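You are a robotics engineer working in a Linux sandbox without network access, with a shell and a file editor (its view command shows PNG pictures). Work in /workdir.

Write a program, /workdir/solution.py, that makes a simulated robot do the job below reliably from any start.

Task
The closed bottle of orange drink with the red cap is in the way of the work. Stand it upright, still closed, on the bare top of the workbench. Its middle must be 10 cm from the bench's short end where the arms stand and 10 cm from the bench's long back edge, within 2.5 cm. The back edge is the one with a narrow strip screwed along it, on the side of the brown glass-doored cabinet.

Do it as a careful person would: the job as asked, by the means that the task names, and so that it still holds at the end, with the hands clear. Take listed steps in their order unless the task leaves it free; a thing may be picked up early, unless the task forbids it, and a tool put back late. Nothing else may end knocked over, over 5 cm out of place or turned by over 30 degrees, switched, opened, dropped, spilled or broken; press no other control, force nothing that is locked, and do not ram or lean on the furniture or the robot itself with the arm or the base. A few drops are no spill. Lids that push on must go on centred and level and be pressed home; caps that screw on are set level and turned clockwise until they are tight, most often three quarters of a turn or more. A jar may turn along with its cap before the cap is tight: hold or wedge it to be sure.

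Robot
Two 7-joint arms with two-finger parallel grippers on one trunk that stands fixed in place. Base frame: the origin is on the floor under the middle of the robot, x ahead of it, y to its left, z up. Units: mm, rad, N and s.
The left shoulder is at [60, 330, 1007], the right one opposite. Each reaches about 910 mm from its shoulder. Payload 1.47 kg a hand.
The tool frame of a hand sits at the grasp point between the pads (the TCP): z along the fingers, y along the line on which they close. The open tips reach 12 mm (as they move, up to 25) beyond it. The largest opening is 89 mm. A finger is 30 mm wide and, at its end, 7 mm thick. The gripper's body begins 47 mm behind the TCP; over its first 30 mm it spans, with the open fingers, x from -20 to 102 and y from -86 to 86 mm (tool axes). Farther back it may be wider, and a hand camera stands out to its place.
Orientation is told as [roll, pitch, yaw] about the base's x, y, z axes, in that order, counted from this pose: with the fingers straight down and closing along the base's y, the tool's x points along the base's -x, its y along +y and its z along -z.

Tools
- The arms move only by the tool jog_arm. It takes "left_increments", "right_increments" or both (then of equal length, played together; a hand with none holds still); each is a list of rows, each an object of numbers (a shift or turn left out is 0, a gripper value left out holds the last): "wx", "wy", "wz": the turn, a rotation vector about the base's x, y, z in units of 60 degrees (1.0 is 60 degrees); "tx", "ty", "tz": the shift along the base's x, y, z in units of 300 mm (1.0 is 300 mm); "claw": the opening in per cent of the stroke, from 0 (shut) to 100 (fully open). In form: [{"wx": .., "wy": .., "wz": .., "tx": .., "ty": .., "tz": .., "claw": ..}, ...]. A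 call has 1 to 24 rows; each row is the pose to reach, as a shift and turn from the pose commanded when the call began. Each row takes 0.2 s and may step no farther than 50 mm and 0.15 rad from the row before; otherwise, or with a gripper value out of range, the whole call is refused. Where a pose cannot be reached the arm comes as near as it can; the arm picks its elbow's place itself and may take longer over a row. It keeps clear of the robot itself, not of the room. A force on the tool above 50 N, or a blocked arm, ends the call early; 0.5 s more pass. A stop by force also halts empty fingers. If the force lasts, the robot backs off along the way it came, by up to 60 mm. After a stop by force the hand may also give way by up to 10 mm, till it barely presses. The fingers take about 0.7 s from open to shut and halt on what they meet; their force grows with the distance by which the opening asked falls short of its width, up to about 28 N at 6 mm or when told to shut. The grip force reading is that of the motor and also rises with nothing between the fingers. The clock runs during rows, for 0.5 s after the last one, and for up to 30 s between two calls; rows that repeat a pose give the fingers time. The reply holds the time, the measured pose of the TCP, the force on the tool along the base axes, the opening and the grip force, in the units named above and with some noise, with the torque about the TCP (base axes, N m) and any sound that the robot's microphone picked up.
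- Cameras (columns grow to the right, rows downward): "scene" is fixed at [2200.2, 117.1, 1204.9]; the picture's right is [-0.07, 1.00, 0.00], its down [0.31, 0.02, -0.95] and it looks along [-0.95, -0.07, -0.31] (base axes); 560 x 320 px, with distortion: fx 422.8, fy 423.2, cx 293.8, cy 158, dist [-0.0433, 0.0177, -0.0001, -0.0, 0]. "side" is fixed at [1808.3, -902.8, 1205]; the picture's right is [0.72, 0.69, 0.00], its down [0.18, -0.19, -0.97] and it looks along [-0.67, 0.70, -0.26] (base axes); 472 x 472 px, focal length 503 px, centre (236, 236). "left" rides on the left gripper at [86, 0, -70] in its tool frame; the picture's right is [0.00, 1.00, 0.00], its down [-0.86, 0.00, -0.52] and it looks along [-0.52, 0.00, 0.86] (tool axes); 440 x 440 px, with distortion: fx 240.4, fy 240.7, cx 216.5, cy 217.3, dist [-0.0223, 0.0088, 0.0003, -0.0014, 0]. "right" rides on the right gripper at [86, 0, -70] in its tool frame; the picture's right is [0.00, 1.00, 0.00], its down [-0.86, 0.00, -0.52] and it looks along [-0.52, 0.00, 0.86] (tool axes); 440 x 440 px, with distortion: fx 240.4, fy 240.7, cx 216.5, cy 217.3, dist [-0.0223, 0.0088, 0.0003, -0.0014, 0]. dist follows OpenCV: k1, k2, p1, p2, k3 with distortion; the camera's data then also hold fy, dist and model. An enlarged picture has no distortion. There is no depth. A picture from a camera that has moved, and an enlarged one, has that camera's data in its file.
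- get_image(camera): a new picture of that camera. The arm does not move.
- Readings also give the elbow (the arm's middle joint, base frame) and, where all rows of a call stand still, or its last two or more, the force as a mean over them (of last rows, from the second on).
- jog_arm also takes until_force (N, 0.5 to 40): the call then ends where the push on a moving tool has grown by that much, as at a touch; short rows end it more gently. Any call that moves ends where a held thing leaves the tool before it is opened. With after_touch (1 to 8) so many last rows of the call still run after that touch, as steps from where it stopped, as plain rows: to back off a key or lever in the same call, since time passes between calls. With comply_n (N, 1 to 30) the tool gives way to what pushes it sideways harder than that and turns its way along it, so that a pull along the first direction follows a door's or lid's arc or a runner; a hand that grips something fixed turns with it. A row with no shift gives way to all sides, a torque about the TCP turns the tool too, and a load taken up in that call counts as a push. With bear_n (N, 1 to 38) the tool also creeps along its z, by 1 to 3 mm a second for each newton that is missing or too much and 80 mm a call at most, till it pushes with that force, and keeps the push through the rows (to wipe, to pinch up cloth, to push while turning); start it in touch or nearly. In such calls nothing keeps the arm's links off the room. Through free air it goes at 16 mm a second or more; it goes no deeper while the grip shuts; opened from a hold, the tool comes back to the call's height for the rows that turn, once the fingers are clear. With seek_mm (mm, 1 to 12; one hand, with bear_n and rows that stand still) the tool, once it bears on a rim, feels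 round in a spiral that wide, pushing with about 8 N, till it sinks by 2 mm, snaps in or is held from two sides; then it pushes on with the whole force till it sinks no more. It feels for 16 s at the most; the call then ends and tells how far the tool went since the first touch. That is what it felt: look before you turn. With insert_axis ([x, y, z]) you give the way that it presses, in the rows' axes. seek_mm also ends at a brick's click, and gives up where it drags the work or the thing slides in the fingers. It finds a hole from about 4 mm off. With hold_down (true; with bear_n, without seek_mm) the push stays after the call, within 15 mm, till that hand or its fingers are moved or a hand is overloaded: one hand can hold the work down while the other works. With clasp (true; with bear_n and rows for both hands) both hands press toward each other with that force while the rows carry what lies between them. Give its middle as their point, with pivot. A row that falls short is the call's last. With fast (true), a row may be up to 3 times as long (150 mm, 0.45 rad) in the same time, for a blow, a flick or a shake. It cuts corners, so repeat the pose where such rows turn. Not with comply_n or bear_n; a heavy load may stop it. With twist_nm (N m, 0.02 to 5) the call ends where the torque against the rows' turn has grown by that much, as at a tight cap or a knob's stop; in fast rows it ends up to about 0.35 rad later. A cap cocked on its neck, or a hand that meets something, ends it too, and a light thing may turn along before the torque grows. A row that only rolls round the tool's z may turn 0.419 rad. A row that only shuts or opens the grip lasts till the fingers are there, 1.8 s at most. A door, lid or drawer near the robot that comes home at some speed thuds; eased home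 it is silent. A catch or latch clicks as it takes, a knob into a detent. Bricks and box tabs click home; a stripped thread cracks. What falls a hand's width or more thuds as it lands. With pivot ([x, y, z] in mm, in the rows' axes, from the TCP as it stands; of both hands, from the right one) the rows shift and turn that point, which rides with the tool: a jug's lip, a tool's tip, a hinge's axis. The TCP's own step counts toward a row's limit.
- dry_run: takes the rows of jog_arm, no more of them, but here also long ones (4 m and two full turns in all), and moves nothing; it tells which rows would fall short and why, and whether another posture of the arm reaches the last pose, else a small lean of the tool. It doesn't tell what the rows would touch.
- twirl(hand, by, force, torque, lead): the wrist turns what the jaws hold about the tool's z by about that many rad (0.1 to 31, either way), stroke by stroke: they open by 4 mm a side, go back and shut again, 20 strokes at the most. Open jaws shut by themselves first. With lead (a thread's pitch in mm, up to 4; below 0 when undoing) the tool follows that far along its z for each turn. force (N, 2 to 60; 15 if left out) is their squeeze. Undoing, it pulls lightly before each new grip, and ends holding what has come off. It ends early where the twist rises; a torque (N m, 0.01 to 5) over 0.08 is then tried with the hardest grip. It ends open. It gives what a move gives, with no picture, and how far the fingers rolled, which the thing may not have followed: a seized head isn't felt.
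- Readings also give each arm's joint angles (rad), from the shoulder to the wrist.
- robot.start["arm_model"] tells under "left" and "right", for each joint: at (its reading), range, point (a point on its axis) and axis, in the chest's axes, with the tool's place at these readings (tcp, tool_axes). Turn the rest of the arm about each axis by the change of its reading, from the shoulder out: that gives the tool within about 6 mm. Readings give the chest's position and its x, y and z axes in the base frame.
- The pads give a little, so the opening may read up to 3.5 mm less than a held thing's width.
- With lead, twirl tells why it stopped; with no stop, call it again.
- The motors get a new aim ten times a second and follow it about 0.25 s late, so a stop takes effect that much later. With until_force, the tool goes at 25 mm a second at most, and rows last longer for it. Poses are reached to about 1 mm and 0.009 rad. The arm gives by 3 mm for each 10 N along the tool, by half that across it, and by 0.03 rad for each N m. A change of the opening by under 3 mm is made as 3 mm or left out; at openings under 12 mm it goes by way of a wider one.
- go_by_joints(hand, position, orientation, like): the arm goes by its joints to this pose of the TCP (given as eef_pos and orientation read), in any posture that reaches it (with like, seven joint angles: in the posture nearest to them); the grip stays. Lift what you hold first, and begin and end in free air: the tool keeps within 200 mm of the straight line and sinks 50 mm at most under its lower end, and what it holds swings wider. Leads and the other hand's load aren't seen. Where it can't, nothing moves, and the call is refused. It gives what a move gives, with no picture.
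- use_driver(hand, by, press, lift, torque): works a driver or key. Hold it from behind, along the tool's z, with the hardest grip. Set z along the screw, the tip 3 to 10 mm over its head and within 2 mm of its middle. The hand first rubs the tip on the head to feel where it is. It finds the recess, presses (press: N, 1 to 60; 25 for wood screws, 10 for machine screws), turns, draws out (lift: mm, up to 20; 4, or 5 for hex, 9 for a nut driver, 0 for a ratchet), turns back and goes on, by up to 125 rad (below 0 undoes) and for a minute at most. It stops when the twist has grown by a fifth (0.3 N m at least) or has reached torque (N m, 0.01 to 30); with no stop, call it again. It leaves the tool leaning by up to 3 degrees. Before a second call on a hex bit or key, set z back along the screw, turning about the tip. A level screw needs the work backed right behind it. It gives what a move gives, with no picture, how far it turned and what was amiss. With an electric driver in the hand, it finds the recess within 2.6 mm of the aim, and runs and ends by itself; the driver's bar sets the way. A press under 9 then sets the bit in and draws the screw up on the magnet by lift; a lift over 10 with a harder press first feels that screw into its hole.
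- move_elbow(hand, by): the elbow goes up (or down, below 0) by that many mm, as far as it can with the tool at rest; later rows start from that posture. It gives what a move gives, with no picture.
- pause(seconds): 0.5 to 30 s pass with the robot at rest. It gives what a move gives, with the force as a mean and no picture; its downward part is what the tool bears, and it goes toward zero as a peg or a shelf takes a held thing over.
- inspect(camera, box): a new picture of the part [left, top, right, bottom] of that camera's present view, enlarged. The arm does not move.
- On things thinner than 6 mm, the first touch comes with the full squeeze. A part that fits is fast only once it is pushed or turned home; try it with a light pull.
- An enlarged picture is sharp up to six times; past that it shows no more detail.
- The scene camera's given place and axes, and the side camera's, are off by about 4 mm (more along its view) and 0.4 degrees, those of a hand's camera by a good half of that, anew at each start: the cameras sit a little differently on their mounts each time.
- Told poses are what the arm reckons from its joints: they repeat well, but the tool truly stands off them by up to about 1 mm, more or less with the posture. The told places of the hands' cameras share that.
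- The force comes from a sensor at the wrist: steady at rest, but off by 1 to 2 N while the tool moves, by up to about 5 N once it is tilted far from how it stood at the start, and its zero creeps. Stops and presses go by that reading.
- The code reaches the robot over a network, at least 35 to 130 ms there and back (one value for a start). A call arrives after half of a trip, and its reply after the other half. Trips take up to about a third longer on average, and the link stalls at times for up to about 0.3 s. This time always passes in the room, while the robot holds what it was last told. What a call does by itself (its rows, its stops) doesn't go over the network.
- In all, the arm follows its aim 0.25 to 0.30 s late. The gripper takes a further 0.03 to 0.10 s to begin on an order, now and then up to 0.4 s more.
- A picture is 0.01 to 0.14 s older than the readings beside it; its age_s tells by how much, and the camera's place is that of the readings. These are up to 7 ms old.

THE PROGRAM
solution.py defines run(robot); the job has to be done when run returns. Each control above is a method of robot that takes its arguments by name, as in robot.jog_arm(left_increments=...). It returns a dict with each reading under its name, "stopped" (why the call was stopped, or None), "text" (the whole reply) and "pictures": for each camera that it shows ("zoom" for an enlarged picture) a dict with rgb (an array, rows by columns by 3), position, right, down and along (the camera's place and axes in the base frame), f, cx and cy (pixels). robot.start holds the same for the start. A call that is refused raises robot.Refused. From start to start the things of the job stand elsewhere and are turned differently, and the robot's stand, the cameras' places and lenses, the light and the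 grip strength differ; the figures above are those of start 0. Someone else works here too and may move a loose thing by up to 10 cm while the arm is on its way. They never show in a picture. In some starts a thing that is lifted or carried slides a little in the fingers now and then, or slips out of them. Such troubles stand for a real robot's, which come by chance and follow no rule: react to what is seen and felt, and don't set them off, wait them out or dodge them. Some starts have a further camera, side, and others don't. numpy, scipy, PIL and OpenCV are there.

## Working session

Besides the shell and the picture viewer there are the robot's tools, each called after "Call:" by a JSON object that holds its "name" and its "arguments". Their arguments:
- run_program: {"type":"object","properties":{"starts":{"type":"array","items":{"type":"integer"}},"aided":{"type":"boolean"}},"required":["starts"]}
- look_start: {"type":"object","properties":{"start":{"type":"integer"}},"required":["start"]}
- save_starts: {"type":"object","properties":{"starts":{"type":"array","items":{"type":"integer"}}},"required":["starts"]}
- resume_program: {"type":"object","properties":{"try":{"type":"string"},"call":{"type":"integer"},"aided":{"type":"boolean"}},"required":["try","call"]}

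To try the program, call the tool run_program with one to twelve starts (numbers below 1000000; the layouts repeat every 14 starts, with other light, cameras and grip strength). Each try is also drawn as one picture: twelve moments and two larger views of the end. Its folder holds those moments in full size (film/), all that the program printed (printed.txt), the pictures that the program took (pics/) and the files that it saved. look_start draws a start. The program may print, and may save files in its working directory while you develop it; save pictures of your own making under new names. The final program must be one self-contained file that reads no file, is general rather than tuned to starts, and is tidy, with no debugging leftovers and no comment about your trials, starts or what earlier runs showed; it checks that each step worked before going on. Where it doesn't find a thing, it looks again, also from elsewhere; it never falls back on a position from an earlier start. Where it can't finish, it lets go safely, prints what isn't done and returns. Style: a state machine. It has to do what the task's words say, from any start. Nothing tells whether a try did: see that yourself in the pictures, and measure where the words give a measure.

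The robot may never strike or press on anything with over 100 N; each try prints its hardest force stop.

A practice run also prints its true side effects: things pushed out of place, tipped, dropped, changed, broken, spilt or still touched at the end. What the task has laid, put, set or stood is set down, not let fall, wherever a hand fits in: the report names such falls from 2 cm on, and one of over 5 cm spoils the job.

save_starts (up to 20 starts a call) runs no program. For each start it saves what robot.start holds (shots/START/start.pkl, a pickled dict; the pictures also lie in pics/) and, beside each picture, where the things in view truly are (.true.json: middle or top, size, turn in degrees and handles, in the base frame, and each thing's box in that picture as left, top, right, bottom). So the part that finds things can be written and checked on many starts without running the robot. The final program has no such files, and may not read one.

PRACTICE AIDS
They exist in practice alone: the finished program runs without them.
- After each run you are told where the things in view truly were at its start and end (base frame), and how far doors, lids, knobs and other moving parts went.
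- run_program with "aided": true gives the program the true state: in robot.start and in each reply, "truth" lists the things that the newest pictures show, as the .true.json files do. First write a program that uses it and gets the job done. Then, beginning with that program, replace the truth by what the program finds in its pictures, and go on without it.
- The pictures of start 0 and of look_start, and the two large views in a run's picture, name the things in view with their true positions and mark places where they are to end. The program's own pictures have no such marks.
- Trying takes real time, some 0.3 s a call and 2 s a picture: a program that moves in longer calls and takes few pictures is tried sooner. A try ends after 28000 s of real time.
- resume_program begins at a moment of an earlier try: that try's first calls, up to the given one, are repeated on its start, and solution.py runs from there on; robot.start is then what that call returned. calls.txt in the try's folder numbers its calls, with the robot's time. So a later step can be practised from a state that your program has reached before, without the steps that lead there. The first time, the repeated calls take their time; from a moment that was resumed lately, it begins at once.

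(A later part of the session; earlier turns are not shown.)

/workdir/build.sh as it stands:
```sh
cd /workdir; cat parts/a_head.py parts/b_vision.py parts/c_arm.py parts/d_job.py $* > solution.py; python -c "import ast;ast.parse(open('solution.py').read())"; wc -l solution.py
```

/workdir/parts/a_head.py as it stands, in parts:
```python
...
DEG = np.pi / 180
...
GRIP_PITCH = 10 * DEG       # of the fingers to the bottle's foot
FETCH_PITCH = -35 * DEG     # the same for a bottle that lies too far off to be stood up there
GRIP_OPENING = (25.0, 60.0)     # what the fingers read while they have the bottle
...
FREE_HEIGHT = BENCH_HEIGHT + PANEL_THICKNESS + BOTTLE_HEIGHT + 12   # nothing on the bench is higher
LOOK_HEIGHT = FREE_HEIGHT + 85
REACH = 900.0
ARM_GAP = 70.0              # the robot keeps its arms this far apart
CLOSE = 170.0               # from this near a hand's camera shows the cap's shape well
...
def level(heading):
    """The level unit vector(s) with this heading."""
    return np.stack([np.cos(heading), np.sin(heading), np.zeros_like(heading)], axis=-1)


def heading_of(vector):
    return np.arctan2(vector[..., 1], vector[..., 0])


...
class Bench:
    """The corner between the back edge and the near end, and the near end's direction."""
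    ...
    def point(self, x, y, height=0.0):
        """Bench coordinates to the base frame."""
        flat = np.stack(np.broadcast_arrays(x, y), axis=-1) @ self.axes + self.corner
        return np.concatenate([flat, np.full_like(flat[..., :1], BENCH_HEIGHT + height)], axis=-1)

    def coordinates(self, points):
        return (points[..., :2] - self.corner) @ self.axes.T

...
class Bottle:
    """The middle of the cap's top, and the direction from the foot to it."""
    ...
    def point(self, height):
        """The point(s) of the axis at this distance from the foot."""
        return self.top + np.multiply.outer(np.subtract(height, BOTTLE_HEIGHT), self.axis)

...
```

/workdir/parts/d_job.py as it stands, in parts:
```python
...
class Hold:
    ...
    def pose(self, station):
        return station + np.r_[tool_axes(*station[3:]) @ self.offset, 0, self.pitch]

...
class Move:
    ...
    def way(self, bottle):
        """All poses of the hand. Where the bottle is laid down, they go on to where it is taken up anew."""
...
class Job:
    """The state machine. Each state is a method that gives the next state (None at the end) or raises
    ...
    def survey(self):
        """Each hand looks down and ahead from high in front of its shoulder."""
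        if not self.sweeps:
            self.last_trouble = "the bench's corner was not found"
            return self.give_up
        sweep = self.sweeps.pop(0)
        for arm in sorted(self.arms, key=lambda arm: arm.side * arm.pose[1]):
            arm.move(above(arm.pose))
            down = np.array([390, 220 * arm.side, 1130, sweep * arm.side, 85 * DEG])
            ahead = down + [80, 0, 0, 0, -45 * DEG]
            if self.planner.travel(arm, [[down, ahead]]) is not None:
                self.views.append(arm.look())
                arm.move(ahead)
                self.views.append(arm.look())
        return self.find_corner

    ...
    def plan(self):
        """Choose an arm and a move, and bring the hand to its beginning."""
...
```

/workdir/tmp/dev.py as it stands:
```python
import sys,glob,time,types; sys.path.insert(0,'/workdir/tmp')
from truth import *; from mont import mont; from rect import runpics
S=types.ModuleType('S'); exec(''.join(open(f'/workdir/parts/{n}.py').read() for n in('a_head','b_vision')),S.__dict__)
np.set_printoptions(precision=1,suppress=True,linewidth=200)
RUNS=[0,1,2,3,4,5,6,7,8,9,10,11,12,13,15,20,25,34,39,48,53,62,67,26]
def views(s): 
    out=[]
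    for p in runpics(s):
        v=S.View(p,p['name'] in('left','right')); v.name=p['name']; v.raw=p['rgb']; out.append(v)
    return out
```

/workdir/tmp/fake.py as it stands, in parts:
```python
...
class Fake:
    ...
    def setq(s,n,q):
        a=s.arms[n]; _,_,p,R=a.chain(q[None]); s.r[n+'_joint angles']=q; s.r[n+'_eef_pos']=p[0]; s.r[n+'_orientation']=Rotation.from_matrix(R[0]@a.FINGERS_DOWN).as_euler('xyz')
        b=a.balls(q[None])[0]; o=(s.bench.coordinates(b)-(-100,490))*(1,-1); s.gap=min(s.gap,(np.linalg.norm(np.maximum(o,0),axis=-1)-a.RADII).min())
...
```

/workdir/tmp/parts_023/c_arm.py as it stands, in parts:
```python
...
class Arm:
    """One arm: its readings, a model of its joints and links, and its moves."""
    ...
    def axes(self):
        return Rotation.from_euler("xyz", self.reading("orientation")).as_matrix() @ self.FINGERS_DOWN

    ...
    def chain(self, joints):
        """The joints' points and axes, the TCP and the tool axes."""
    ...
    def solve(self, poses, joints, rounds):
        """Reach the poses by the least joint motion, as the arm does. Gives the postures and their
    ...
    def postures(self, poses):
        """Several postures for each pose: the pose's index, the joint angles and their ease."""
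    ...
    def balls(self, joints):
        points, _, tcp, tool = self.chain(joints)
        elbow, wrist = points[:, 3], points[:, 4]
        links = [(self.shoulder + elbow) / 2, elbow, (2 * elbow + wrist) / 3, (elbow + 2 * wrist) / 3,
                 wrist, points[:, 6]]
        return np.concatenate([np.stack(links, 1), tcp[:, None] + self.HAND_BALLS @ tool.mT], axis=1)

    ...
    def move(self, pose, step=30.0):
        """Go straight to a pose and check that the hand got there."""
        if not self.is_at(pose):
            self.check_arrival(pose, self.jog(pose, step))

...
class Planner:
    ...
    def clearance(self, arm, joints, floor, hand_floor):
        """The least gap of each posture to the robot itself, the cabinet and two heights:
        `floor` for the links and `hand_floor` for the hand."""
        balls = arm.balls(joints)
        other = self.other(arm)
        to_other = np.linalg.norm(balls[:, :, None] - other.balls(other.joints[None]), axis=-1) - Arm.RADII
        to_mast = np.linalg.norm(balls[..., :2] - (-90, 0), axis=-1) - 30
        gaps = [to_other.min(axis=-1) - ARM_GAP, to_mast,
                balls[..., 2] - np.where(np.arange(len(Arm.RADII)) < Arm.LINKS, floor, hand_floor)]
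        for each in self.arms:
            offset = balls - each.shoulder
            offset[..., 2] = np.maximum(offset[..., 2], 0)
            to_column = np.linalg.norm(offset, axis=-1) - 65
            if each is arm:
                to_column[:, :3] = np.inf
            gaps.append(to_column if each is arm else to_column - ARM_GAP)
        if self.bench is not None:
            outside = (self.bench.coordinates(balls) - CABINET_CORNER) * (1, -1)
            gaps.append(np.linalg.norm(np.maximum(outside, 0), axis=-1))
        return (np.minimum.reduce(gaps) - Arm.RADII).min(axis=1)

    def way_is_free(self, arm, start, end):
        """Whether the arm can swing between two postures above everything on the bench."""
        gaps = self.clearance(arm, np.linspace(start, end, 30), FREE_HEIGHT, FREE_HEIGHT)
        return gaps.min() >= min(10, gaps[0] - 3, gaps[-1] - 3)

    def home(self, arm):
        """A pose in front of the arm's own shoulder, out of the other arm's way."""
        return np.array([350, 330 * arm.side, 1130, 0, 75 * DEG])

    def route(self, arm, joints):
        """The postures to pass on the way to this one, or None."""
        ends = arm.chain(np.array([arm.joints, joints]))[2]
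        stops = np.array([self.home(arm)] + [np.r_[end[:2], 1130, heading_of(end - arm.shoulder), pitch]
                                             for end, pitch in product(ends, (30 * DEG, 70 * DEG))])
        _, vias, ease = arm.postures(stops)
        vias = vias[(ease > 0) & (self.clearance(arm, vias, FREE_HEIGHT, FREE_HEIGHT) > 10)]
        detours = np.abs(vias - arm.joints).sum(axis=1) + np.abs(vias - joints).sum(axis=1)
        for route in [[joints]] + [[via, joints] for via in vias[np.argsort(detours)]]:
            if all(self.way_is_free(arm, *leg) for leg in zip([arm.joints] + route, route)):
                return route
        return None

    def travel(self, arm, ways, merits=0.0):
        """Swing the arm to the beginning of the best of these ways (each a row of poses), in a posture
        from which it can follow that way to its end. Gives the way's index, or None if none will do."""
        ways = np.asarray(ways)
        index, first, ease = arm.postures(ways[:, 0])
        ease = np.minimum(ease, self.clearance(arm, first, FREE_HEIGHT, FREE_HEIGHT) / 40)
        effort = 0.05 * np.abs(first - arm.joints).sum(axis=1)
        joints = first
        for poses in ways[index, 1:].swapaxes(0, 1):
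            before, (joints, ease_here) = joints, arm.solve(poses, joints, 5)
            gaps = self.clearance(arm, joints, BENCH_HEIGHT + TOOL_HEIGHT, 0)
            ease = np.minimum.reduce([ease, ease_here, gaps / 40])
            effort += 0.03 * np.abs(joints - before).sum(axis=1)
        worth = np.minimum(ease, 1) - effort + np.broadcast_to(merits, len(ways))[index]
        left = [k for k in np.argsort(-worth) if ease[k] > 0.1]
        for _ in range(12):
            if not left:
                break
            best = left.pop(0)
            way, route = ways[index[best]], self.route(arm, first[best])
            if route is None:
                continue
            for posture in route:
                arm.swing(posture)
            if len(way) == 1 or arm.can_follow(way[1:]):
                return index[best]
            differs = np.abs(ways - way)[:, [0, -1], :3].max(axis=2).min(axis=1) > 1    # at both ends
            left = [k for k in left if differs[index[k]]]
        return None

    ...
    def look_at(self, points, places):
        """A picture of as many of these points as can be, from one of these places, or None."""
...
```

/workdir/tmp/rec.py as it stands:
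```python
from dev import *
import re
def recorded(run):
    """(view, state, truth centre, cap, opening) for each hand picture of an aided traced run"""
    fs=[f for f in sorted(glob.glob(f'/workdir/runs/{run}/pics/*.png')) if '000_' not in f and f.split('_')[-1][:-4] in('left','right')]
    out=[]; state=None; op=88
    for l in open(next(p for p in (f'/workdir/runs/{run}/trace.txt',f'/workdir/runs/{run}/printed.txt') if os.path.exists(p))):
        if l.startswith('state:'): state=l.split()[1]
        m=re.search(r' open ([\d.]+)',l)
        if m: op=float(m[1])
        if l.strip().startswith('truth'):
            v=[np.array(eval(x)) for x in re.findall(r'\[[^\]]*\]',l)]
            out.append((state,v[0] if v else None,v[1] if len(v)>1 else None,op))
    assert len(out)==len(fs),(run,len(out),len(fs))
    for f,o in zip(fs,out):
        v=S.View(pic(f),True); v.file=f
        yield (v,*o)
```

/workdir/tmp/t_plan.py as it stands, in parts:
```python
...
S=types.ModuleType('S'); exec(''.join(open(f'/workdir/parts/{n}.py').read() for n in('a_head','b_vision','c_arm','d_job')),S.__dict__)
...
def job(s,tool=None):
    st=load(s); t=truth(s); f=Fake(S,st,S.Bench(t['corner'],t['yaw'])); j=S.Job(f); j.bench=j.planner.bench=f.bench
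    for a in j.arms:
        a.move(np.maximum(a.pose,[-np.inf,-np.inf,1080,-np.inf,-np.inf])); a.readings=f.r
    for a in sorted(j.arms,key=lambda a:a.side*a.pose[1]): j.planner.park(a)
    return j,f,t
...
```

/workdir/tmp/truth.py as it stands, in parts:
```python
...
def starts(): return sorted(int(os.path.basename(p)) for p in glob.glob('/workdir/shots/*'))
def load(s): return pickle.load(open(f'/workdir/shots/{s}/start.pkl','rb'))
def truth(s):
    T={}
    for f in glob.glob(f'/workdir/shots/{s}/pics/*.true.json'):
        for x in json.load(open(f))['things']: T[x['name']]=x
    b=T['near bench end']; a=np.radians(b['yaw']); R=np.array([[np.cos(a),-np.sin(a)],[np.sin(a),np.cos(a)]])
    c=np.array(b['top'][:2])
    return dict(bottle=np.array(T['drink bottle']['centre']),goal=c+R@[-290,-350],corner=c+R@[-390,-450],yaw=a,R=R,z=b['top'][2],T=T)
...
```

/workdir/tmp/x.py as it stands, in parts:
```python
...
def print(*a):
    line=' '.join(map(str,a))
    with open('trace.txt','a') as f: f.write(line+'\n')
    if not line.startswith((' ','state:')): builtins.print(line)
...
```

```bash
cd /workdir && awk '/ 70.7 jog/,/ 88.8 jog/' runs/028_start14/trace.txt | cut -c1-190; grep -n "" runs/028_start14/calls.txt | sed -n '55,90p' | cut -c1-120; ls runs/028_start14/pics | head -80
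```

```text
     70.7 jog_a r [764. -95. 855.] [66. 10.] open 88.4 F [ 0.2  0.4 -0.3] q [ 0.2  0.9 -0.2  1.4  1.9  1.2 -2.3] 
      truth [785.0, -50.0, 832.0] tilt 0 ahead 49.2 up -22.6 lean 0.0 axis at tcp 49.2 cap [785.0, -50.0, 922.0]
      seen  [784.4 -48.7 835.6] tilt 0.0
     72.1 jog_a r [787. -45. 846.] [66. 10.] open 88.4 F [-0.3 -0.1 -0.4] q [ 0.3  1.1 -0.2  1.3  1.9  1.1 -2.3] 
state: grasp
      truth [785.0, -50.0, 832.0] tilt 0 ahead -5.0 up -13.8 lean 0.0 axis at tcp -5.0 cap [785.0, -50.0, 922.0]
      seen  [783.8 -49.9 835.8] tilt 0.0
     74.0 jog_a r [786. -45. 847.] [66. 10.] open 48.4 F [-0.9 -0.5  1.7] q [ 0.3  1.1 -0.2  1.3  1.9  1.1 -2.3] 
      truth [784.0, -49.0, 832.0] tilt 0 ahead -4.7 up -14.6 lean 0.0 axis at tcp -4.7 cap [784.0, -49.0, 923.0]
      seen  [783.4 -48.8 835.7] tilt 0.0
state: carry
     75.7 jog_a r [787. -40. 844.] [66. 37.] open 48.4 F [1.  5.2 7. ] q [ 0.5  1.  -0.4  1.2  1.5  0.9 -1.8] 
trouble: the right hand did not get to its place: it fell short
state: recover
     77.3 jog_a r [768. -36. 857.] [66. 11.] open 48.4 F [-0.4  0.3 -4.9] q [ 0.3  1.  -0.2  1.4  1.9  1.1 -2.3] 
     78.4 pause r [768. -36. 857.] [66. 12.] open 48.4 F [-0.2  0.2 -4.7] q [ 0.3  1.  -0.2  1.4  1.9  1.1 -2.3] 
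     79.9 jog_a r [768. -36. 848.] [66. 11.] open 48.4 F [-0.3  0.1 -2.8] q [ 0.3  1.  -0.2  1.4  1.9  1.1 -2.3] stopped in row 5 (right hand): the force on the tool changed by as much as wa
     81.0 pause r [768. -36. 848.] [66. 11.] open 48.4 F [-0.1  0.1 -3.5] q [ 0.3  1.  -0.2  1.4  1.9  1.1 -2.3] 
     82.0 jog_a r [768. -36. 848.] [66. 11.] open 48.4 F [-2.   0.7 -0.3] q [ 0.3  1.  -0.2  1.4  1.9  1.1 -2.3] 
     83.1 pause r [768. -36. 848.] [66. 11.] open 48.4 F [-2.   1.5  1.8] q [ 0.3  1.  -0.2  1.4  2.   1.1 -2.3] 
      truth [766.0, -39.0, 834.0] tilt 15 ahead -3.4 up -13.5 lean -14.6 axis at tcp -6.9 cap [757.0, -60.0, 922.0]
      seen  [764.7 -43.4 837.1] tilt 12.6
     84.9 jog_a r [778. -15. 845.] [66. 24.] open 48.4 F [-3.6  2.2  5.5] q [ 0.4  1.  -0.2  1.2  1.8  0.9 -2.1] 
      truth [775.0, -21.0, 833.0] tilt 3 ahead -6.4 up -11.9 lean -2.8 axis at tcp -7.0 cap [773.0, -25.0, 923.0]
      seen  [773.5 -24.4 836.8] tilt 0.8
     87.2 jog_a r [778. -16. 845.] [66. 24.] open 88.9 F [ 0.   0.4 -0.7] q [ 0.4  1.  -0.2  1.2  1.8  0.9 -2.1] 
     88.8 jog_a r [742. -95. 878.] [66. 24.] open 88.9 F [ 0.1  0.1 -1. ] q [ 0.3  0.8 -0.3  1.5  1.7  1.  -2.2] 
55:55 62.0 s jog_arm
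56:56 62.1 s get_image
57:57 63.7 s jog_arm
58:58 66.1 s go_by_joints
59:59 66.2 s dry_run
60:60 66.3 s get_image
61:61 68.4 s jog_arm
62:62 68.5 s get_image
63:63 69.6 s jog_arm
64:64 69.7 s get_image
65:65 70.7 s jog_arm
66:66 70.8 s get_image
67:67 72.1 s jog_arm
68:68 72.2 s get_image
69:69 74.0 s jog_arm
70:70 74.0 s get_image
71:71 75.7 s jog_arm
72:72 77.3 s jog_arm
73:73 78.4 s pause
74:74 79.9 s jog_arm
75:75 81.0 s pause
76:76 82.0 s jog_arm
77:77 83.1 s pause
78:78 83.2 s get_image
79:79 84.9 s jog_arm
80:80 85.0 s get_image
81:81 87.2 s jog_arm
82:82 88.8 s jog_arm
83:83 90.6 s jog_arm
84:84 90.7 s get_image
85:85 90.8 s get_image
86:86 90.8 s get_image
87:87 92.9 s go_by_joints
88:88 93.0 s dry_run
89:89 93.0 s get_image
90:90 95.2 s jog_arm
000_left.json
000_left.png
000_right.json
000_right.png
000_scene.json
000_scene.png
000_side.json
000_side.png
007_left.json
007_left.png
009_left.json
009_left.png
015_right.json
015_right.png
017_right.json
017_right.png
021_left.json
021_left.png
024_left.json
024_left.png
031_right.json
031_right.png
034_right.json
034_right.png
036_right.json
036_right.png
038_right.json
038_right.png
040_right.json
040_right.png
043_right.json
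043_right.png
045_right.json
045_right.png
047_right.json
047_right.png
049_right.json
049_right.png
052_right.json
052_right.png
054_right.json
054_right.png
061_right.json
061_right.png
062_right.json
062_right.png
066_right.json
066_right.png
070_right.json
070_right.png
073_right.json
073_right.png
075_right.json
075_right.png
077_right.json
077_right.png
079_right.json
079_right.png
082_right.json
082_right.png
091_right.json
091_right.png
093_right.json
093_right.png
099_right.json
099_right.png
100_scene.json
100_scene.png
101_side.json
101_side.png
104_right.json
104_right.png
106_right.json
106_right.png
109_right.json
109_right.png
111_right.json
111_right.png
113_right.json
113_right.png
```

```bash
cd /workdir && cat tmp/mkset.py tmp/t_meas.py
```

```text
from rec import *
D=[]
for d in sorted(glob.glob('/workdir/runs/0*')):
    run=os.path.basename(d)
    if not run[:3] in('017','018','019','020','021','022','024','025','026'): continue
    try:
        for v,state,c,cap,op in recorded(run):
            if c is None or cap is None or state in('survey','find_corner','find_bottle'): continue
            D.append(dict(file=v.file,state=state,c=c,cap=cap,op=op,run=run))
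    except AssertionError as e: print(e)
pickle.dump(D,open('set.pkl','wb')); print(len(D))
from dev import *
from multiprocessing import Pool
U=S.unit
def one(d):
    v=S.View(pic(d['file']),True); ax=U(d['cap']-d['c']); top=d['c']+96*ax
    exp=S.Bottle(top+[5,-5,3],S.UP if ax[2]>.85 else U(ax*[1,1,0]) if ax[2]<.1 else ax)
    t0=time.time(); b=S.measure_bottle(v,exp,70)
    if b is None: return None
    return np.linalg.norm(top-v.position),np.degrees(S.angle_between(ax,exp.axis)),np.degrees(S.angle_between(ax,b.axis)),np.linalg.norm(b.top-top),time.time()-t0
if __name__=='__main__':
    D=pickle.load(open('set.pkl','rb'))
    with Pool() as p: R=p.map(one,D)
    for r,d in zip(R,D):
        if r is None: print('none',d['file'][-30:],d['state'])
        elif r[2]>6 or r[3]>6+.04*r[0] or (r[2]>3 and r[1]<2): print(d['file'][-30:],d['state'],np.array(r))
    X=np.array([r for r in R if r]); print(np.percentile(X,[50,95,100],axis=0))
```

```bash
cd /workdir && cat > tmp/t_all.py <<'E'
from t_plan import *
from multiprocessing import Pool
from itertools import product
def one(s):
    st=load(s); t=truth(s); f=Fake(S,st,S.Bench(t['corner'],t['yaw'])); j=S.Job(f); t0=time.time()
    looks=[]
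    def look(self):
        looks.append(self.name); return types.SimpleNamespace(position=self.pose[:3]+self.axes@S.CAMERA_PLACE)
    S.Arm.look=look; S.is_bare=lambda *a: True
    out=f'{s} L{s%14} '
    try:
        j.survey(); out+=f'survey {len(looks)} gap {f.gap:.0f} '
        rough=j.bench=j.planner.bench=f.bench
        edges = np.r_[rough.point(np.linspace(-30, 300, 12), -30), rough.point(-30, np.linspace(-30, 400, 12))]
        places = [rough.point(*place) for place in product((70, 170, 270), (70, 170, 270), (340, 400))]
        for _ in range(2):
            view=j.planner.look_at(edges,places)
            if view is None: out+='NOVIEW '; break
            places = [place for place in places if np.linalg.norm((place - view.position)[:2]) > 120]
        c=np.array(t['T']['drink bottle']['centre']); j.bottle=S.Bottle(c+[0,0,98])
        j.plan(); relay=np.linalg.norm(j.move.spot-j.bench.point(*S.GOAL))
        out+=f'{j.arm.name} relay {relay:.0f} gap {f.gap:.0f} swings {f.log.count("go")} t {time.time()-t0:.0f}'
    except S.Trouble as e: out+=f'TROUBLE {e}'
    return out
if __name__=='__main__':
    with Pool() as p:
        for o in p.imap(one,[int(a) for a in sys.argv[1:]] or starts()): print(o)
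E
nproc; cd tmp; time OMP_NUM_THREADS=1 python t_all.py > t_all.out; cat t_all.out
```

```text
2
0 L0 survey 4 gap 175 right relay 0 gap 127 swings 12 t 2
1 L1 survey 4 gap 221 right relay 0 gap 177 swings 12 t 2
2 L2 survey 4 gap 175 right relay 0 gap 127 swings 13 t 2
3 L3 survey 4 gap 175 right relay 0 gap 127 swings 11 t 2
4 L4 survey 4 gap 197 left relay 0 gap 197 swings 11 t 2
5 L5 survey 4 gap 208 right relay 0 gap 176 swings 12 t 2
6 L6 survey 4 gap 247 left relay 0 gap 109 swings 13 t 2
7 L7 survey 4 gap 208 right relay 0 gap 176 swings 12 t 2
8 L8 survey 2 gap 175 TROUBLE the right arm has no free way home
9 L9 survey 4 gap 160 left relay 0 gap 160 swings 11 t 2
10 L10 survey 4 gap 221 right relay 0 gap 177 swings 12 t 2
11 L11 survey 4 gap 755 left relay 0 gap 441 swings 10 t 2
12 L12 survey 4 gap 217 right relay 0 gap 217 swings 12 t 2
13 L13 survey 4 gap 160 left relay 0 gap 160 swings 11 t 2
14 L0 survey 4 gap 175 right relay 0 gap 127 swings 12 t 2
15 L1 survey 4 gap 221 right relay 0 gap 177 swings 12 t 2
16 L2 survey 4 gap 175 right relay 0 gap 127 swings 13 t 2
17 L3 survey 4 gap 175 right relay 0 gap 127 swings 13 t 2
18 L4 survey 4 gap 269 left relay 0 gap 269 swings 11 t 2
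19 L5 survey 4 gap 208 right relay 0 gap 176 swings 12 t 2
20 L6 survey 4 gap 302 left relay 0 gap 109 swings 13 t 2
21 L7 survey 4 gap 208 right relay 0 gap 176 swings 12 t 2
22 L8 survey 4 gap 175 right relay 0 gap 127 swings 12 t 2
23 L9 survey 4 gap 155 left relay 0 gap 155 swings 11 t 2
24 L10 survey 4 gap 221 right relay 0 gap 177 swings 12 t 2
25 L11 survey 4 gap 758 left relay 0 gap 441 swings 10 t 2
26 L12 survey 4 gap 257 right relay 0 gap 223 swings 12 t 2
27 L13 survey 4 gap 221 left relay 0 gap 221 swings 11 t 2
34 L6 survey 4 gap 288 left relay 0 gap 109 swings 13 t 2
39 L11 survey 4 gap 756 left relay 0 gap 441 swings 10 t 2
48 L6 survey 4 gap 283 left relay 0 gap 110 swings 13 t 2
53 L11 survey 4 gap 755 left relay 0 gap 441 swings 10 t 2
62 L6 survey 4 gap 280 left relay 0 gap 109 swings 13 t 2
67 L11 survey 4 gap 758 left relay 0 gap 441 swings 10 t 2
400 L8 survey 4 gap 175 right relay 0 gap 127 swings 12 t 2
401 L9 survey 4 gap 221 left relay 0 gap 221 swings 11 t 2
402 L10 survey 4 gap 221 right relay 0 gap 177 swings 12 t 2
403 L11 survey 4 gap 723 left relay 0 gap 441 swings 10 t 2
404 L12 survey 4 gap 257 right relay 0 gap 223 swings 12 t 2
405 L13 survey 4 gap 166 left relay 0 gap 166 swings 11 t 2
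406 L0 survey 4 gap 175 right relay 0 gap 127 swings 12 t 2
407 L1 survey 4 gap 221 right relay 0 gap 177 swings 12 t 2
408 L2 survey 4 gap 175 right relay 0 gap 127 swings 13 t 2
409 L3 survey 4 gap 175 right relay 0 gap 127 swings 11 t 2
410 L4 survey 4 gap 234 left relay 0 gap 234 swings 11 t 2
411 L5 survey 4 gap 208 right relay 0 gap 176 swings 12 t 2
412 L6 survey 4 gap 233 left relay 0 gap 110 swings 13 t 2
413 L7 survey 4 gap 208 right relay 0 gap 176 swings 12 t 2
414 L8 survey 4 gap 175 right relay 0 gap 127 swings 12 t 2
415 L9 survey 4 gap 221 left relay 0 gap 221 swings 11 t 2
416 L10 survey 4 gap 221 right relay 0 gap 177 swings 12 t 2
417 L11 survey 4 gap 758 left relay 0 gap 441 swings 10 t 2
418 L12 survey 4 gap 257 right relay 0 gap 223 swings 12 t 2
419 L13 survey 4 gap 216 left relay 0 gap 216 swings 11 t 2
420 L0 survey 4 gap 165 right relay 0 gap 127 swings 12 t 2
421 L1 survey 4 gap 221 right relay 0 gap 177 swings 12 t 2
422 L2 survey 4 gap 175 right relay 0 gap 127 swings 13 t 2
423 L3 survey 4 gap 175 right relay 0 gap 127 swings 13 t 2
424 L4 survey 4 gap 269 left relay 0 gap 269 swings 11 t 2
425 L5 survey 4 gap 208 right relay 0 gap 176 swings 12 t 2
426 L6 survey 4 gap 278 left relay 0 gap 109 swings 13 t 2
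427 L7 survey 4 gap 208 right relay 0 gap 177 swings 12 t 2
428 L8 survey 4 gap 175 right relay 0 gap 127 swings 12 t 2
429 L9 survey 4 gap 221 left relay 0 gap 221 swings 11 t 2
430 L10 survey 4 gap 182 right relay 0 gap 177 swings 12 t 2
431 L11 survey 4 gap 750 left relay 0 gap 418 swings 10 t 2
432 L12 survey 4 gap 257 right relay 0 gap 223 swings 12 t 2
433 L13 survey 4 gap 207 left relay 0 gap 207 swings 11 t 2
434 L0 survey 4 gap 149 right relay 0 gap 127 swings 12 t 2
435 L1 survey 4 gap 221 right relay 0 gap 177 swings 12 t 2
436 L2 survey 4 gap 175 right relay 0 gap 127 swings 13 t 2
437 L3 survey 4 gap 175 right relay 0 gap 127 swings 13 t 2
438 L4 survey 4 gap 205 left relay 0 gap 205 swings 11 t 2
439 L5 survey 4 gap 208 right relay 0 gap 176 swings 12 t 2
440 L6 survey 4 gap 244 left relay 0 gap 110 swings 13 t 2
441 L7 survey 4 gap 208 right relay 0 gap 176 swings 12 t 2
442 L8 survey 4 gap 175 right relay 0 gap 127 swings 12 t 2
443 L9 survey 4 gap 221 left relay 0 gap 221 swings 11 t 2
444 L10 survey 4 gap 221 right relay 0 gap 177 swings 12 t 2
445 L11 survey 4 gap 758 left relay 0 gap 441 swings 9 t 2
446 L12 survey 4 gap 257 right relay 0 gap 223 swings 12 t 2
447 L13 survey 4 gap 221 left relay 0 gap 221 swings 11 t 2
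448 L0 survey 4 gap 175 right relay 0 gap 127 swings 12 t 2
449 L1 survey 4 gap 221 right relay 0 gap 177 swings 11 t 2
450 L2 survey 4 gap 175 right relay 0 gap 127 swings 13 t 2
451 L3 survey 4 gap 175 right relay 0 gap 127 swings 13 t 2
452 L4 survey 4 gap 195 left relay 0 gap 195 swings 11 t 2
453 L5 survey 4 gap 208 right relay 0 gap 176 swings 12 t 2
454 L6 survey 4 gap 252 left relay 0 gap 110 swings 13 t 2
455 L7 survey 4 gap 208 right relay 0 gap 176 swings 12 t 2
456 L8 survey 4 gap 175 right relay 0 gap 127 swings 12 t 2
457 L9 survey 4 gap 221 left relay 0 gap 221 swings 11 t 2
458 L10 survey 4 gap 221 right relay 0 gap 177 swings 12 t 2
459 L11 survey 4 gap 757 left relay 0 gap 441 swings 10 t 2
460 L12 survey 4 gap 257 right relay 0 gap 223 swings 12 t 2
461 L13 survey 4 gap 221 left relay 0 gap 221 swings 11 t 2
462 L0 survey 4 gap 175 right relay 0 gap 127 swings 12 t 2
463 L1 survey 4 gap 221 right relay 0 gap 177 swings 12 t 2
464 L2 survey 4 gap 175 right relay 0 gap 127 swings 13 t 2
465 L3 survey 4 gap 175 right relay 0 gap 127 swings 11 t 2
466 L4 survey 4 gap 269 left relay 0 gap 269 swings 11 t 2
467 L5 survey 4 gap 208 right relay 0 gap 176 swings 12 t 2
468 L6 survey 4 gap 338 left relay 0 gap 110 swings 13 t 2
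469 L7 survey 4 gap 208 right relay 0 gap 176 swings 12 t 2
470 L8 survey 4 gap 175 right relay 0 gap 127 swings 12 t 2
471 L9 survey 4 gap 221 left relay 0 gap 118 swings 11 t 2
472 L10 survey 4 gap 221 right relay 0 gap 177 swings 12 t 2
473 L11 survey 4 gap 755 left relay 0 gap 441 swings 10 t 2
474 L12 survey 4 gap 216 right relay 0 gap 216 swings 12 t 2
475 L13 survey 4 gap 157 left relay 0 gap 157 swings 11 t 2
476 L0 survey 4 gap 173 right relay 0 gap 127 swings 12 t 2
477 L1 survey 4 gap 221 right relay 0 gap 177 swings 12 t 2
478 L2 survey 4 gap 175 right relay 0 gap 127 swings 11 t 2
479 L3 survey 4 gap 175 right relay 0 gap 127 swings 13 t 2
real	1m44.967s
user	3m20.882s
sys	0m1.286s
```

```bash
cd /workdir && python - <<'E'
p='parts/c_arm.py'; s=open(p).read()
old=s[s.index("    def route(self, arm, joints):"):s.index("    def travel(self, arm, ways")]
new='''    def route(self, arm, joints):
        """The postures to pass on the way to this one, or None. If the direct way is not free, it leads
        by home, by a pose high over one of its ends, or by a posture near the halfway one."""
        if self.way_is_free(arm, arm.joints, joints):
            return [joints]
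        ends = arm.chain(np.array([arm.joints, joints]))[2]
        stops = np.array([self.home(arm)] + [np.r_[end[:2], HOME_HEIGHT, heading_of(end - arm.shoulder), pitch]
                                             for end, pitch in product(ends, (30 * DEG, 70 * DEG))])
        _, high, ease = arm.postures(stops)
        bends = np.array([(*bend, 0, 0, 0) for bend in product((0, -0.5, 0.5), repeat=4)])
        halfway = np.clip((arm.joints + joints) / 2 + bends, arm.lowest + 0.2, arm.highest - 0.2)
        for vias in (high[ease > 0], halfway):
            detours = np.linalg.norm(vias - arm.joints, axis=1) + np.linalg.norm(vias - joints, axis=1)
            for via in vias[np.argsort(detours)]:
                if self.is_free(arm, via) and self.way_is_free(arm, arm.joints, via) and self.way_is_free(arm, via, joints):
                    return [via, joints]
        return None

'''
new=new.replace('''            detours = np.linalg.norm(vias - arm.joints, axis=1) + np.linalg.norm(vias - joints, axis=1)
            for via in vias[np.argsort(detours)]:
                if self.is_free(arm, via) and self.way_is_free(arm, arm.joints, via) and self.way_is_free(arm, via, joints):
''','''            vias = vias[self.clearance(arm, vias, FREE_HEIGHT, FREE_HEIGHT) > 10]
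            detours = np.abs(vias - arm.joints).sum(axis=1) + np.abs(vias - joints).sum(axis=1)
            for via in vias[np.argsort(detours, kind="stable")]:
                if self.way_is_free(arm, arm.joints, via) and self.way_is_free(arm, via, joints):
''')
s=s.replace(old,new).replace("330 * arm.side, 1130,","330 * arm.side, HOME_HEIGHT,")
s=s.replace("return (np.minimum.reduce(gaps) - Arm.RADII).min(axis=1)","return (np.minimum.reduce(gaps) - Arm.RADII).min(axis=1)")
open(p,'w').write(s)
p='parts/d_job.py'; s=open(p).read()
s=s.replace("220 * arm.side, 1130,","220 * arm.side, HOME_HEIGHT,")
open(p,'w').write(s)
p='parts/a_head.py'; s=open(p).read()
s=s.replace("LOOK_HEIGHT = FREE_HEIGHT + 85\n","LOOK_HEIGHT = FREE_HEIGHT + 85\nHOME_HEIGHT = 1130.0\n").replace("FETCH_PITCH = -35 * DEG","FETCH_PITCH = -20 * DEG")
open(p,'w').write(s)
E
cat > tmp/t_fuzz.py <<'E'
from t_all import *
import t_all
_load=load
def fuzz(k):
    rng=np.random.default_rng(k); s=starts()[k%len(starts())]
    st=dict(_load(s)); t=truth(s); f=Fake(S,st,S.Bench(t['corner'],t['yaw']))
    j=S.Job(f)
    for n,a in zip(('left','right'),j.arms):
        for _ in range(200):
            pose=a.pose+np.r_[rng.uniform(-70,70,2),0,0,0]; pose[2]=rng.uniform(962,1075)
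            seed=np.r_[rng.uniform(-2,2),rng.uniform(-1,1),rng.uniform(-2.2,2.2),2,rng.uniform(-.7,.7),1.3,rng.choice([-2.5,2.5])]
            q,e=a.solve(pose[None],seed[None],60)
            if e[0]>0.1 and j.planner.clearance(a,q,900,900)[0]>-10 and a.balls(q)[0,1,2]>1100:
                f.setq(n,q[0]); a.readings=f.r; break
    st=dict(f.r); t_all.load=lambda s: st
    o=one(s)
    return f"{k} {o} {st['left_eef_pos']} {np.array(st['left_joint angles'])} {st['right_eef_pos']} {np.array(st['right_joint angles'])}"
if __name__=='__main__':
    with Pool() as p:
        for o in p.imap(fuzz,[int(a) for a in sys.argv[1:]] or range(232)): print(o,flush=True)
E
cd tmp; OMP_NUM_THREADS=1 python t_all.py 8 0 6 11; time OMP_NUM_THREADS=1 python t_fuzz.py > t_fuzz.out; grep -c "" t_fuzz.out; grep -E "TROUBLE|NOVIEW|survey [0-3]" t_fuzz.out | cut -c1-250; head -5 t_fuzz.out
```

```text
8 L8 survey 4 gap 175 right relay 0 gap 127 swings 13 t 2
0 L0 survey 4 gap 175 right relay 0 gap 127 swings 12 t 2
6 L6 survey 4 gap 247 left relay 0 gap 109 swings 13 t 2
11 L11 survey 4 gap 755 left relay 0 gap 441 swings 10 t 2
232
0 0 L0 survey 4 gap 106 right relay 0 gap 106 swings 11 t 2 [ 407.2  216.5 1074.4] [ 1.9 -1.  -0.9  2.  -0.8  1.8 -2.1] [ 445.5 -234.8 1045. ] [ 1.8  0.9 -2.1  2.   0.8  1.7  2.7]
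1 1 L1 survey 4 gap 221 right relay 0 gap 177 swings 11 t 2 [449.1 182.  978.3] [ 1.4 -0.3 -0.9  2.2 -0.3  1.2 -2.6] [ 419.4 -331.2 1047.1] [-1.3 -0.8  0.9  2.2  0.6  1.6  2.5]
2 2 L2 survey 4 gap 175 right relay 0 gap 127 swings 13 t 2 [ 410.9   30.4 1030.2] [-0.8 -0.4  1.3  1.9  0.4  1.3 -2.7] [ 408.9 -324.2 1019. ] [ 0.9 -0.6 -0.7  2.3 -0.4  1.3 -2.8]
3 3 L3 survey 4 gap 175 right relay 0 gap 127 swings 12 t 2 [ 515.3   85.  1052.5] [ 0.6  0.1 -0.1  1.6  0.   1.4 -2.7] [ 489.4 -431.  1035.3] [ 1.2  0.9 -2.   1.9  0.8  1.6  2.3]
4 4 L4 survey 4 gap 171 left relay 0 gap 171 swings 11 t 2 [ 453.7  316.1 1068.1] [ 0.9 -0.4 -0.7  2.  -0.3  1.4 -2.9] [ 392.3 -185.6 1070.8] [ 1.4 -0.6 -0.8  2.1 -0.4  1.5 -2.3]
real	3m53.003s
user	7m28.009s
sys	0m2.729s
```

```bash
cd /workdir && sh build.sh tmp/trace.py && cat tmp/summ.py
```

```text
1091 solution.py
import sys,glob,re,numpy as np
for pat in sys.argv[1:]:
  for d in sorted(glob.glob(f'/workdir/runs/{pat}_start*'),key=lambda d:int(d.split('start')[-1])):
    f=glob.glob(d+'/**/trace.txt',recursive=True)
    if not f: print(d,'no trace'); continue
    t=open(f[0]).read(); states=''.join(l.split()[1][0].upper() if l.split()[1] in('recover','give_up','plan') else '.' for l in t.splitlines() if l.startswith('state:'))
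    tr=[np.array(eval(x)) for x in re.findall(r'truth (\[[^\]]*\])',t.split('state: carry')[0])]
    moved=np.linalg.norm(tr[0]-tr[-1]) if tr else -1
    tilt=max([int(x) for x in re.findall(r'truth \[[^\]]*\] tilt (\d+)',t)] or [0])
    print(d.split('/')[-1],states,'moved %.0f'%moved,'maxtilt',tilt,'none',t.count('seen  None'),'dryfail',len(re.findall('dry.*short',t)))
```

Call:
{"name": "run_program", "arguments": {"starts": [8,400,401,402,403,404,405,406,407,408,409,412], "aided": true}}

```text
start 8: the program ran to its end; ended at 69 s after 60 calls; force stops 0; side effects: none; picture: runs/033_start8/film.png
truly, at the start (base frame, mm): drink bottle middle [676.0, -257.0, 832.0], turned 78.0 degrees; near bench end top [841.0, 78.0, 720.0], turned -45.0 degrees; bottle cap middle [676.0, -257.0, 922.0], turned 78.0 degrees
truly, at the end (base frame, mm): drink bottle middle [389.0, 38.0, 814.0], turned 149.0 degrees; near bench end top [841.0, 78.0, 720.0], turned -45.0 degrees; bottle cap middle [389.0, 38.0, 904.0], turned 149.0 degrees
done: the bottle stands 98 mm from the back edge and 98 mm from the near end

start 400: the program ran to its end; ended at 71 s after 63 calls; force stops 0; side effects: none; picture: runs/033_start400/film.png
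truly, at the start (base frame, mm): drink bottle middle [676.0, -257.0, 832.0], turned 78.0 degrees; near bench end top [841.0, 78.0, 720.0], turned -45.0 degrees; bottle cap middle [676.0, -257.0, 922.0], turned 78.0 degrees; wooden hand plane middle [752.0, 299.0, 755.0], turned -33.0 degrees
truly, at the end (base frame, mm): drink bottle middle [392.0, 35.0, 814.0], turned 124.0 degrees; near bench end top [841.0, 78.0, 720.0], turned -45.0 degrees; bottle cap middle [392.0, 35.0, 904.0], turned 124.0 degrees
done: the bottle stands 100 mm from the back edge and 99 mm from the near end

start 401: the program ran to its end; ended at 65 s after 55 calls; force stops 0; side effects: none; picture: runs/033_start401/film.png
truly, at the start (base frame, mm): drink bottle middle [822.0, 69.0, 832.0], turned -93.0 degrees; near bench end top [877.0, 113.0, 720.0], turned -45.0 degrees; bottle cap middle [822.0, 69.0, 922.0], turned -93.0 degrees
truly, at the end (base frame, mm): drink bottle middle [423.0, 72.0, 814.0], turned -79.0 degrees; near bench end top [877.0, 113.0, 720.0], turned -45.0 degrees; bottle cap middle [423.0, 72.0, 904.0], turned -79.0 degrees
done: the bottle stands 100 mm from the back edge and 100 mm from the near end

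start 402: the program ran to its end; ended at 92 s after 88 calls; force stops 0; side effects: none; picture: runs/033_start402/film.png
truly, at the start (base frame, mm): drink bottle middle [803.0, -215.0, 832.0], turned 53.0 degrees; near bench end top [877.0, 113.0, 720.0], turned -45.0 degrees; bottle cap middle [803.0, -215.0, 922.0], turned 53.0 degrees
truly, at the end (base frame, mm): drink bottle middle [427.0, 76.0, 814.0], turned 93.0 degrees; near bench end top [877.0, 113.0, 720.0], turned -45.0 degrees; bottle cap middle [427.0, 76.0, 904.0], turned 93.0 degrees
the bottle has slid in the fingers
the hold has become poor: the bottle is set down here
the bottle has slid in the fingers
done: the bottle stands 102 mm from the back edge and 102 mm from the near end

start 403: the program ran to its end; ended at 65 s after 59 calls; force stops 0; side effects: none; picture: runs/033_start403/film.png
truly, at the start (base frame, mm): drink bottle middle [699.0, -154.0, 832.0], turned 128.0 degrees; near bench end top [891.0, -28.0, 720.0], turned -135.0 degrees
truly, at the end (base frame, mm): drink bottle middle [850.0, 421.0, 814.0], turned -173.0 degrees; near bench end top [891.0, -28.0, 720.0], turned -135.0 degrees; bottle cap middle [850.0, 421.0, 904.0], turned -173.0 degrees
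the bottle has slid in the fingers
done: the bottle stands 99 mm from the back edge and 101 mm from the near end

start 404: the program ran to its end; ended at 60 s after 56 calls; force stops 0; side effects: none; picture: runs/033_start404/film.png
truly, at the start (base frame, mm): drink bottle middle [753.0, -90.0, 832.0], turned 22.0 degrees; near bench end top [947.0, 114.0, 720.0], turned -45.0 degrees; bottle cap middle [753.0, -90.0, 922.0], turned 22.0 degrees
truly, at the end (base frame, mm): drink bottle middle [496.0, 75.0, 814.0], turned 44.0 degrees; near bench end top [947.0, 114.0, 720.0], turned -45.0 degrees; bottle cap middle [496.0, 75.0, 904.0], turned 44.0 degrees
done: the bottle stands 103 mm from the back edge and 101 mm from the near end

start 405: the program ran to its end; ended at 60 s after 52 calls; force stops 0; side effects: none; picture: runs/033_start405/film.png
truly, at the start (base frame, mm): drink bottle middle [702.0, 48.0, 832.0], turned -141.0 degrees; near bench end top [877.0, 113.0, 720.0], turned -45.0 degrees; bottle cap middle [702.0, 48.0, 922.0], turned -141.0 degrees
truly, at the end (base frame, mm): drink bottle middle [425.0, 74.0, 814.0], turned -124.0 degrees; near bench end top [877.0, 113.0, 720.0], turned -45.0 degrees; bottle cap middle [425.0, 74.0, 904.0], turned -124.0 degrees
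done: the bottle stands 102 mm from the back edge and 101 mm from the near end

start 406: the program ran to its end; ended at 69 s after 60 calls; force stops 0; side effects: none; picture: runs/033_start406/film.png
truly, at the start (base frame, mm): drink bottle middle [875.0, -82.0, 832.0], turned -66.0 degrees; near bench end top [841.0, 78.0, 720.0], turned -45.0 degrees; bottle cap middle [875.0, -82.0, 922.0], turned -66.0 degrees
truly, at the end (base frame, mm): drink bottle middle [393.0, 34.0, 814.0], turned 26.0 degrees; near bench end top [841.0, 78.0, 720.0], turned -45.0 degrees; bottle cap middle [393.0, 34.0, 904.0], turned 26.0 degrees
done: the bottle stands 99 mm from the back edge and 101 mm from the near end

start 407: the program ran to its end; ended at 63 s after 59 calls; force stops 0; side effects: none; picture: runs/033_start407/film.png
truly, at the start (base frame, mm): drink bottle middle [678.0, -307.0, 832.0], turned 161.0 degrees; near bench end top [877.0, 113.0, 720.0], turned -45.0 degrees; bottle cap middle [678.0, -307.0, 922.0], turned 161.0 degrees
truly, at the end (base frame, mm): drink bottle middle [429.0, 69.0, 814.0], turned -148.0 degrees; near bench end top [877.0, 113.0, 720.0], turned -45.0 degrees; bottle cap middle [429.0, 69.0, 904.0], turned -148.0 degrees
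the bottle has slid in the fingers
done: the bottle stands 100 mm from the back edge and 103 mm from the near end

start 408: the program ran to its end; ended at 70 s after 60 calls; force stops 0; side effects: none; picture: runs/033_start408/film.png
truly, at the start (base frame, mm): drink bottle middle [787.0, -309.0, 832.0], turned 34.0 degrees; near bench end top [841.0, 78.0, 720.0], turned -45.0 degrees; bottle cap middle [787.0, -309.0, 922.0], turned 34.0 degrees
truly, at the end (base frame, mm): drink bottle middle [392.0, 39.0, 814.0], turned 109.0 degrees; near bench end top [841.0, 78.0, 720.0], turned -45.0 degrees; bottle cap middle [392.0, 39.0, 904.0], turned 110.0 degrees
done: the bottle stands 98 mm from the back edge and 99 mm from the near end

start 409: the program ran to its end; ended at 67 s after 59 calls; force stops 0; side effects: none; picture: runs/033_start409/film.png
truly, at the start (base frame, mm): drink bottle middle [728.0, -336.0, 832.0], turned 104.0 degrees; near bench end top [841.0, 78.0, 720.0], turned -45.0 degrees; bottle cap middle [728.0, -336.0, 922.0], turned 104.0 degrees
truly, at the end (base frame, mm): drink bottle middle [394.0, 33.0, 814.0], turned 167.0 degrees; near bench end top [841.0, 78.0, 720.0], turned -45.0 degrees; bottle cap middle [394.0, 33.0, 904.0], turned 167.0 degrees
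done: the bottle stands 98 mm from the back edge and 101 mm from the near end

start 412: the program ran to its end; ended at 66 s after 59 calls; force stops 0; side effects: none; picture: runs/033_start412/film.png
truly, at the start (base frame, mm): drink bottle middle [696.0, 469.0, 832.0], turned 33.0 degrees; near bench end top [590.0, 700.0, 720.0], turned 0.0 degrees; bottle cap middle [696.0, 469.0, 922.0], turned 33.0 degrees; wooden hand plane middle [371.0, 793.0, 755.0], turned 12.0 degrees
truly, at the end (base frame, mm): drink bottle middle [298.0, 350.0, 814.0], turned 54.0 degrees; near bench end top [590.0, 700.0, 720.0], turned 0.0 degrees; bottle cap middle [298.0, 350.0, 904.0], turned 54.0 degrees
done: the bottle stands 100 mm from the back edge and 100 mm from the near end
```

```bash
cd /workdir && cat > tmp/t_moved.py <<'E'
from t_plan import *
from multiprocessing import Pool
def one(a):
    s,ang=a
    j,f,t=job(s); S.is_bare=lambda *a: True
    c=np.array(t['T']['drink bottle']['centre'])+100*S.level(ang*S.DEG); j.bottle=S.Bottle(c+[0,0,98]); out=f'{s} {ang} {c[:2]} bench {j.bench.coordinates(c)} '; t0=time.time()
    try:
        for _ in range(3):
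            j.plan(); relay=np.linalg.norm(j.move.spot-j.bench.point(*S.GOAL))
            out+=f'| {j.arm.name} relay {relay:.0f} t {time.time()-t0:.0f}'
            if relay==0: break
            for p in j.move.way(j.bottle)[1:]: j.arm.move(p)
            j.bottle=S.Bottle(j.move.spot+[0,0,192])
    except S.Trouble as e: out+=f'TROUBLE {e}'
    return out
if __name__=='__main__':
    with Pool() as p:
        for o in p.imap(one,[(s,a) for s in range(14) for a in range(0,360,45)]): print(o,flush=True)
E
cd tmp; time OMP_NUM_THREADS=1 python t_moved.py > t_moved.out; grep -c "" t_moved.out; grep -vE "^[^|]*\| \w+ relay 0 " t_moved.out
```

```text
112
0 0 [975. -82.] bench [597.9 431.6] TROUBLE no arm can take the bottle toward its place
0 45 [945.7 -11.3] bench [527.2 460.9] TROUBLE no arm can take the bottle toward its place
0 315 [ 945.7 -152.7] bench [627.2 360.9] TROUBLE no arm can take the bottle toward its place
9 0 [922.  70.] bench [452.2 451.4] TROUBLE no arm can take the bottle toward its place
9 315 [892.7  -0.7] bench [481.5 380.7] TROUBLE no arm can take the bottle toward its place
11 315 [ 769.7 -224.7] bench [614.9 503.3] | right relay 256 t 1| left relay 0 t 2
real	1m1.237s
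user	1m53.649s
sys	0m3.184s
```

```bash
cd /workdir/tmp && python - <<'E'
from t_moved import *
S.REACH=950
for a in [(0,0),(0,45),(0,315),(9,0),(9,315),(11,315),(11,270)]: print(one(a))
j,f,t=job(0); a=j.arms[1]
for d in range(860,960,10):
    best=[]
    for turn in (-15,0,15):
        p=np.r_[a.shoulder[:2]+np.sqrt(d*d-171**2)*S.level(np.array(.3))[:2],836,.3+turn*S.DEG,10*S.DEG]
        i,q,e=a.postures(p[None]); k=e.argmax(); best.append((round(e[k],2),round(q[k,3],2)))
    print(d,best)
E
```

```text
0 0 [975. -82.] bench [597.9 431.6] TROUBLE no arm can take the bottle toward its place
0 45 [945.7 -11.3] bench [527.2 460.9] TROUBLE no arm can take the bottle toward its place
0 315 [ 945.7 -152.7] bench [627.2 360.9] TROUBLE no arm can take the bottle toward its place
9 0 [922.  70.] bench [452.2 451.4] TROUBLE no arm can take the bottle toward its place
9 315 [892.7  -0.7] bench [481.5 380.7] TROUBLE no arm can take the bottle toward its place
11 315 [ 769.7 -224.7] bench [614.9 503.3] | right relay 256 t 17| left relay 0 t 18
11 270 [ 699. -254.] bench [685.6 474. ] | left relay 0 t 1
860 [(np.float64(1.1), np.float64(1.08)), (np.float64(0.98), np.float64(0.99)), (np.float64(1.1), np.float64(1.08))]
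870 [(np.float64(0.97), np.float64(0.98)), (np.float64(0.76), np.float64(0.88)), (np.float64(0.97), np.float64(0.98))]
880 [(np.float64(0.75), np.float64(0.88)), (np.float64(0.46), np.float64(0.73)), (np.float64(0.75), np.float64(0.88))]
890 [(np.float64(0.61), np.float64(0.81)), (np.float64(-0.2), np.float64(0.4)), (np.float64(0.61), np.float64(0.81))]
900 [(np.float64(0.26), np.float64(0.63)), (np.float64(-1.0), np.float64(0.19)), (np.float64(0.26), np.float64(0.63))]
910 [(np.float64(-1.0), np.float64(0.27)), (np.float64(-1.0), np.float64(0.57)), (np.float64(-1.0), np.float64(0.19))]
920 [(np.float64(-1.0), np.float64(0.62)), (np.float64(-1.0), np.float64(0.73)), (np.float64(-1.0), np.float64(0.7))]
930 [(np.float64(-1.0), np.float64(0.57)), (np.float64(-1.0), np.float64(0.7)), (np.float64(-1.0), np.float64(0.58))]
940 [(np.float64(-1.0), np.float64(0.53)), (np.float64(-1.0), np.float64(0.65)), (np.float64(-1.0), np.float64(0.62))]
950 [(np.float64(-1.0), np.float64(0.48)), (np.float64(-1.0), np.float64(0.49)), (np.float64(-1.0), np.float64(0.7))]
```

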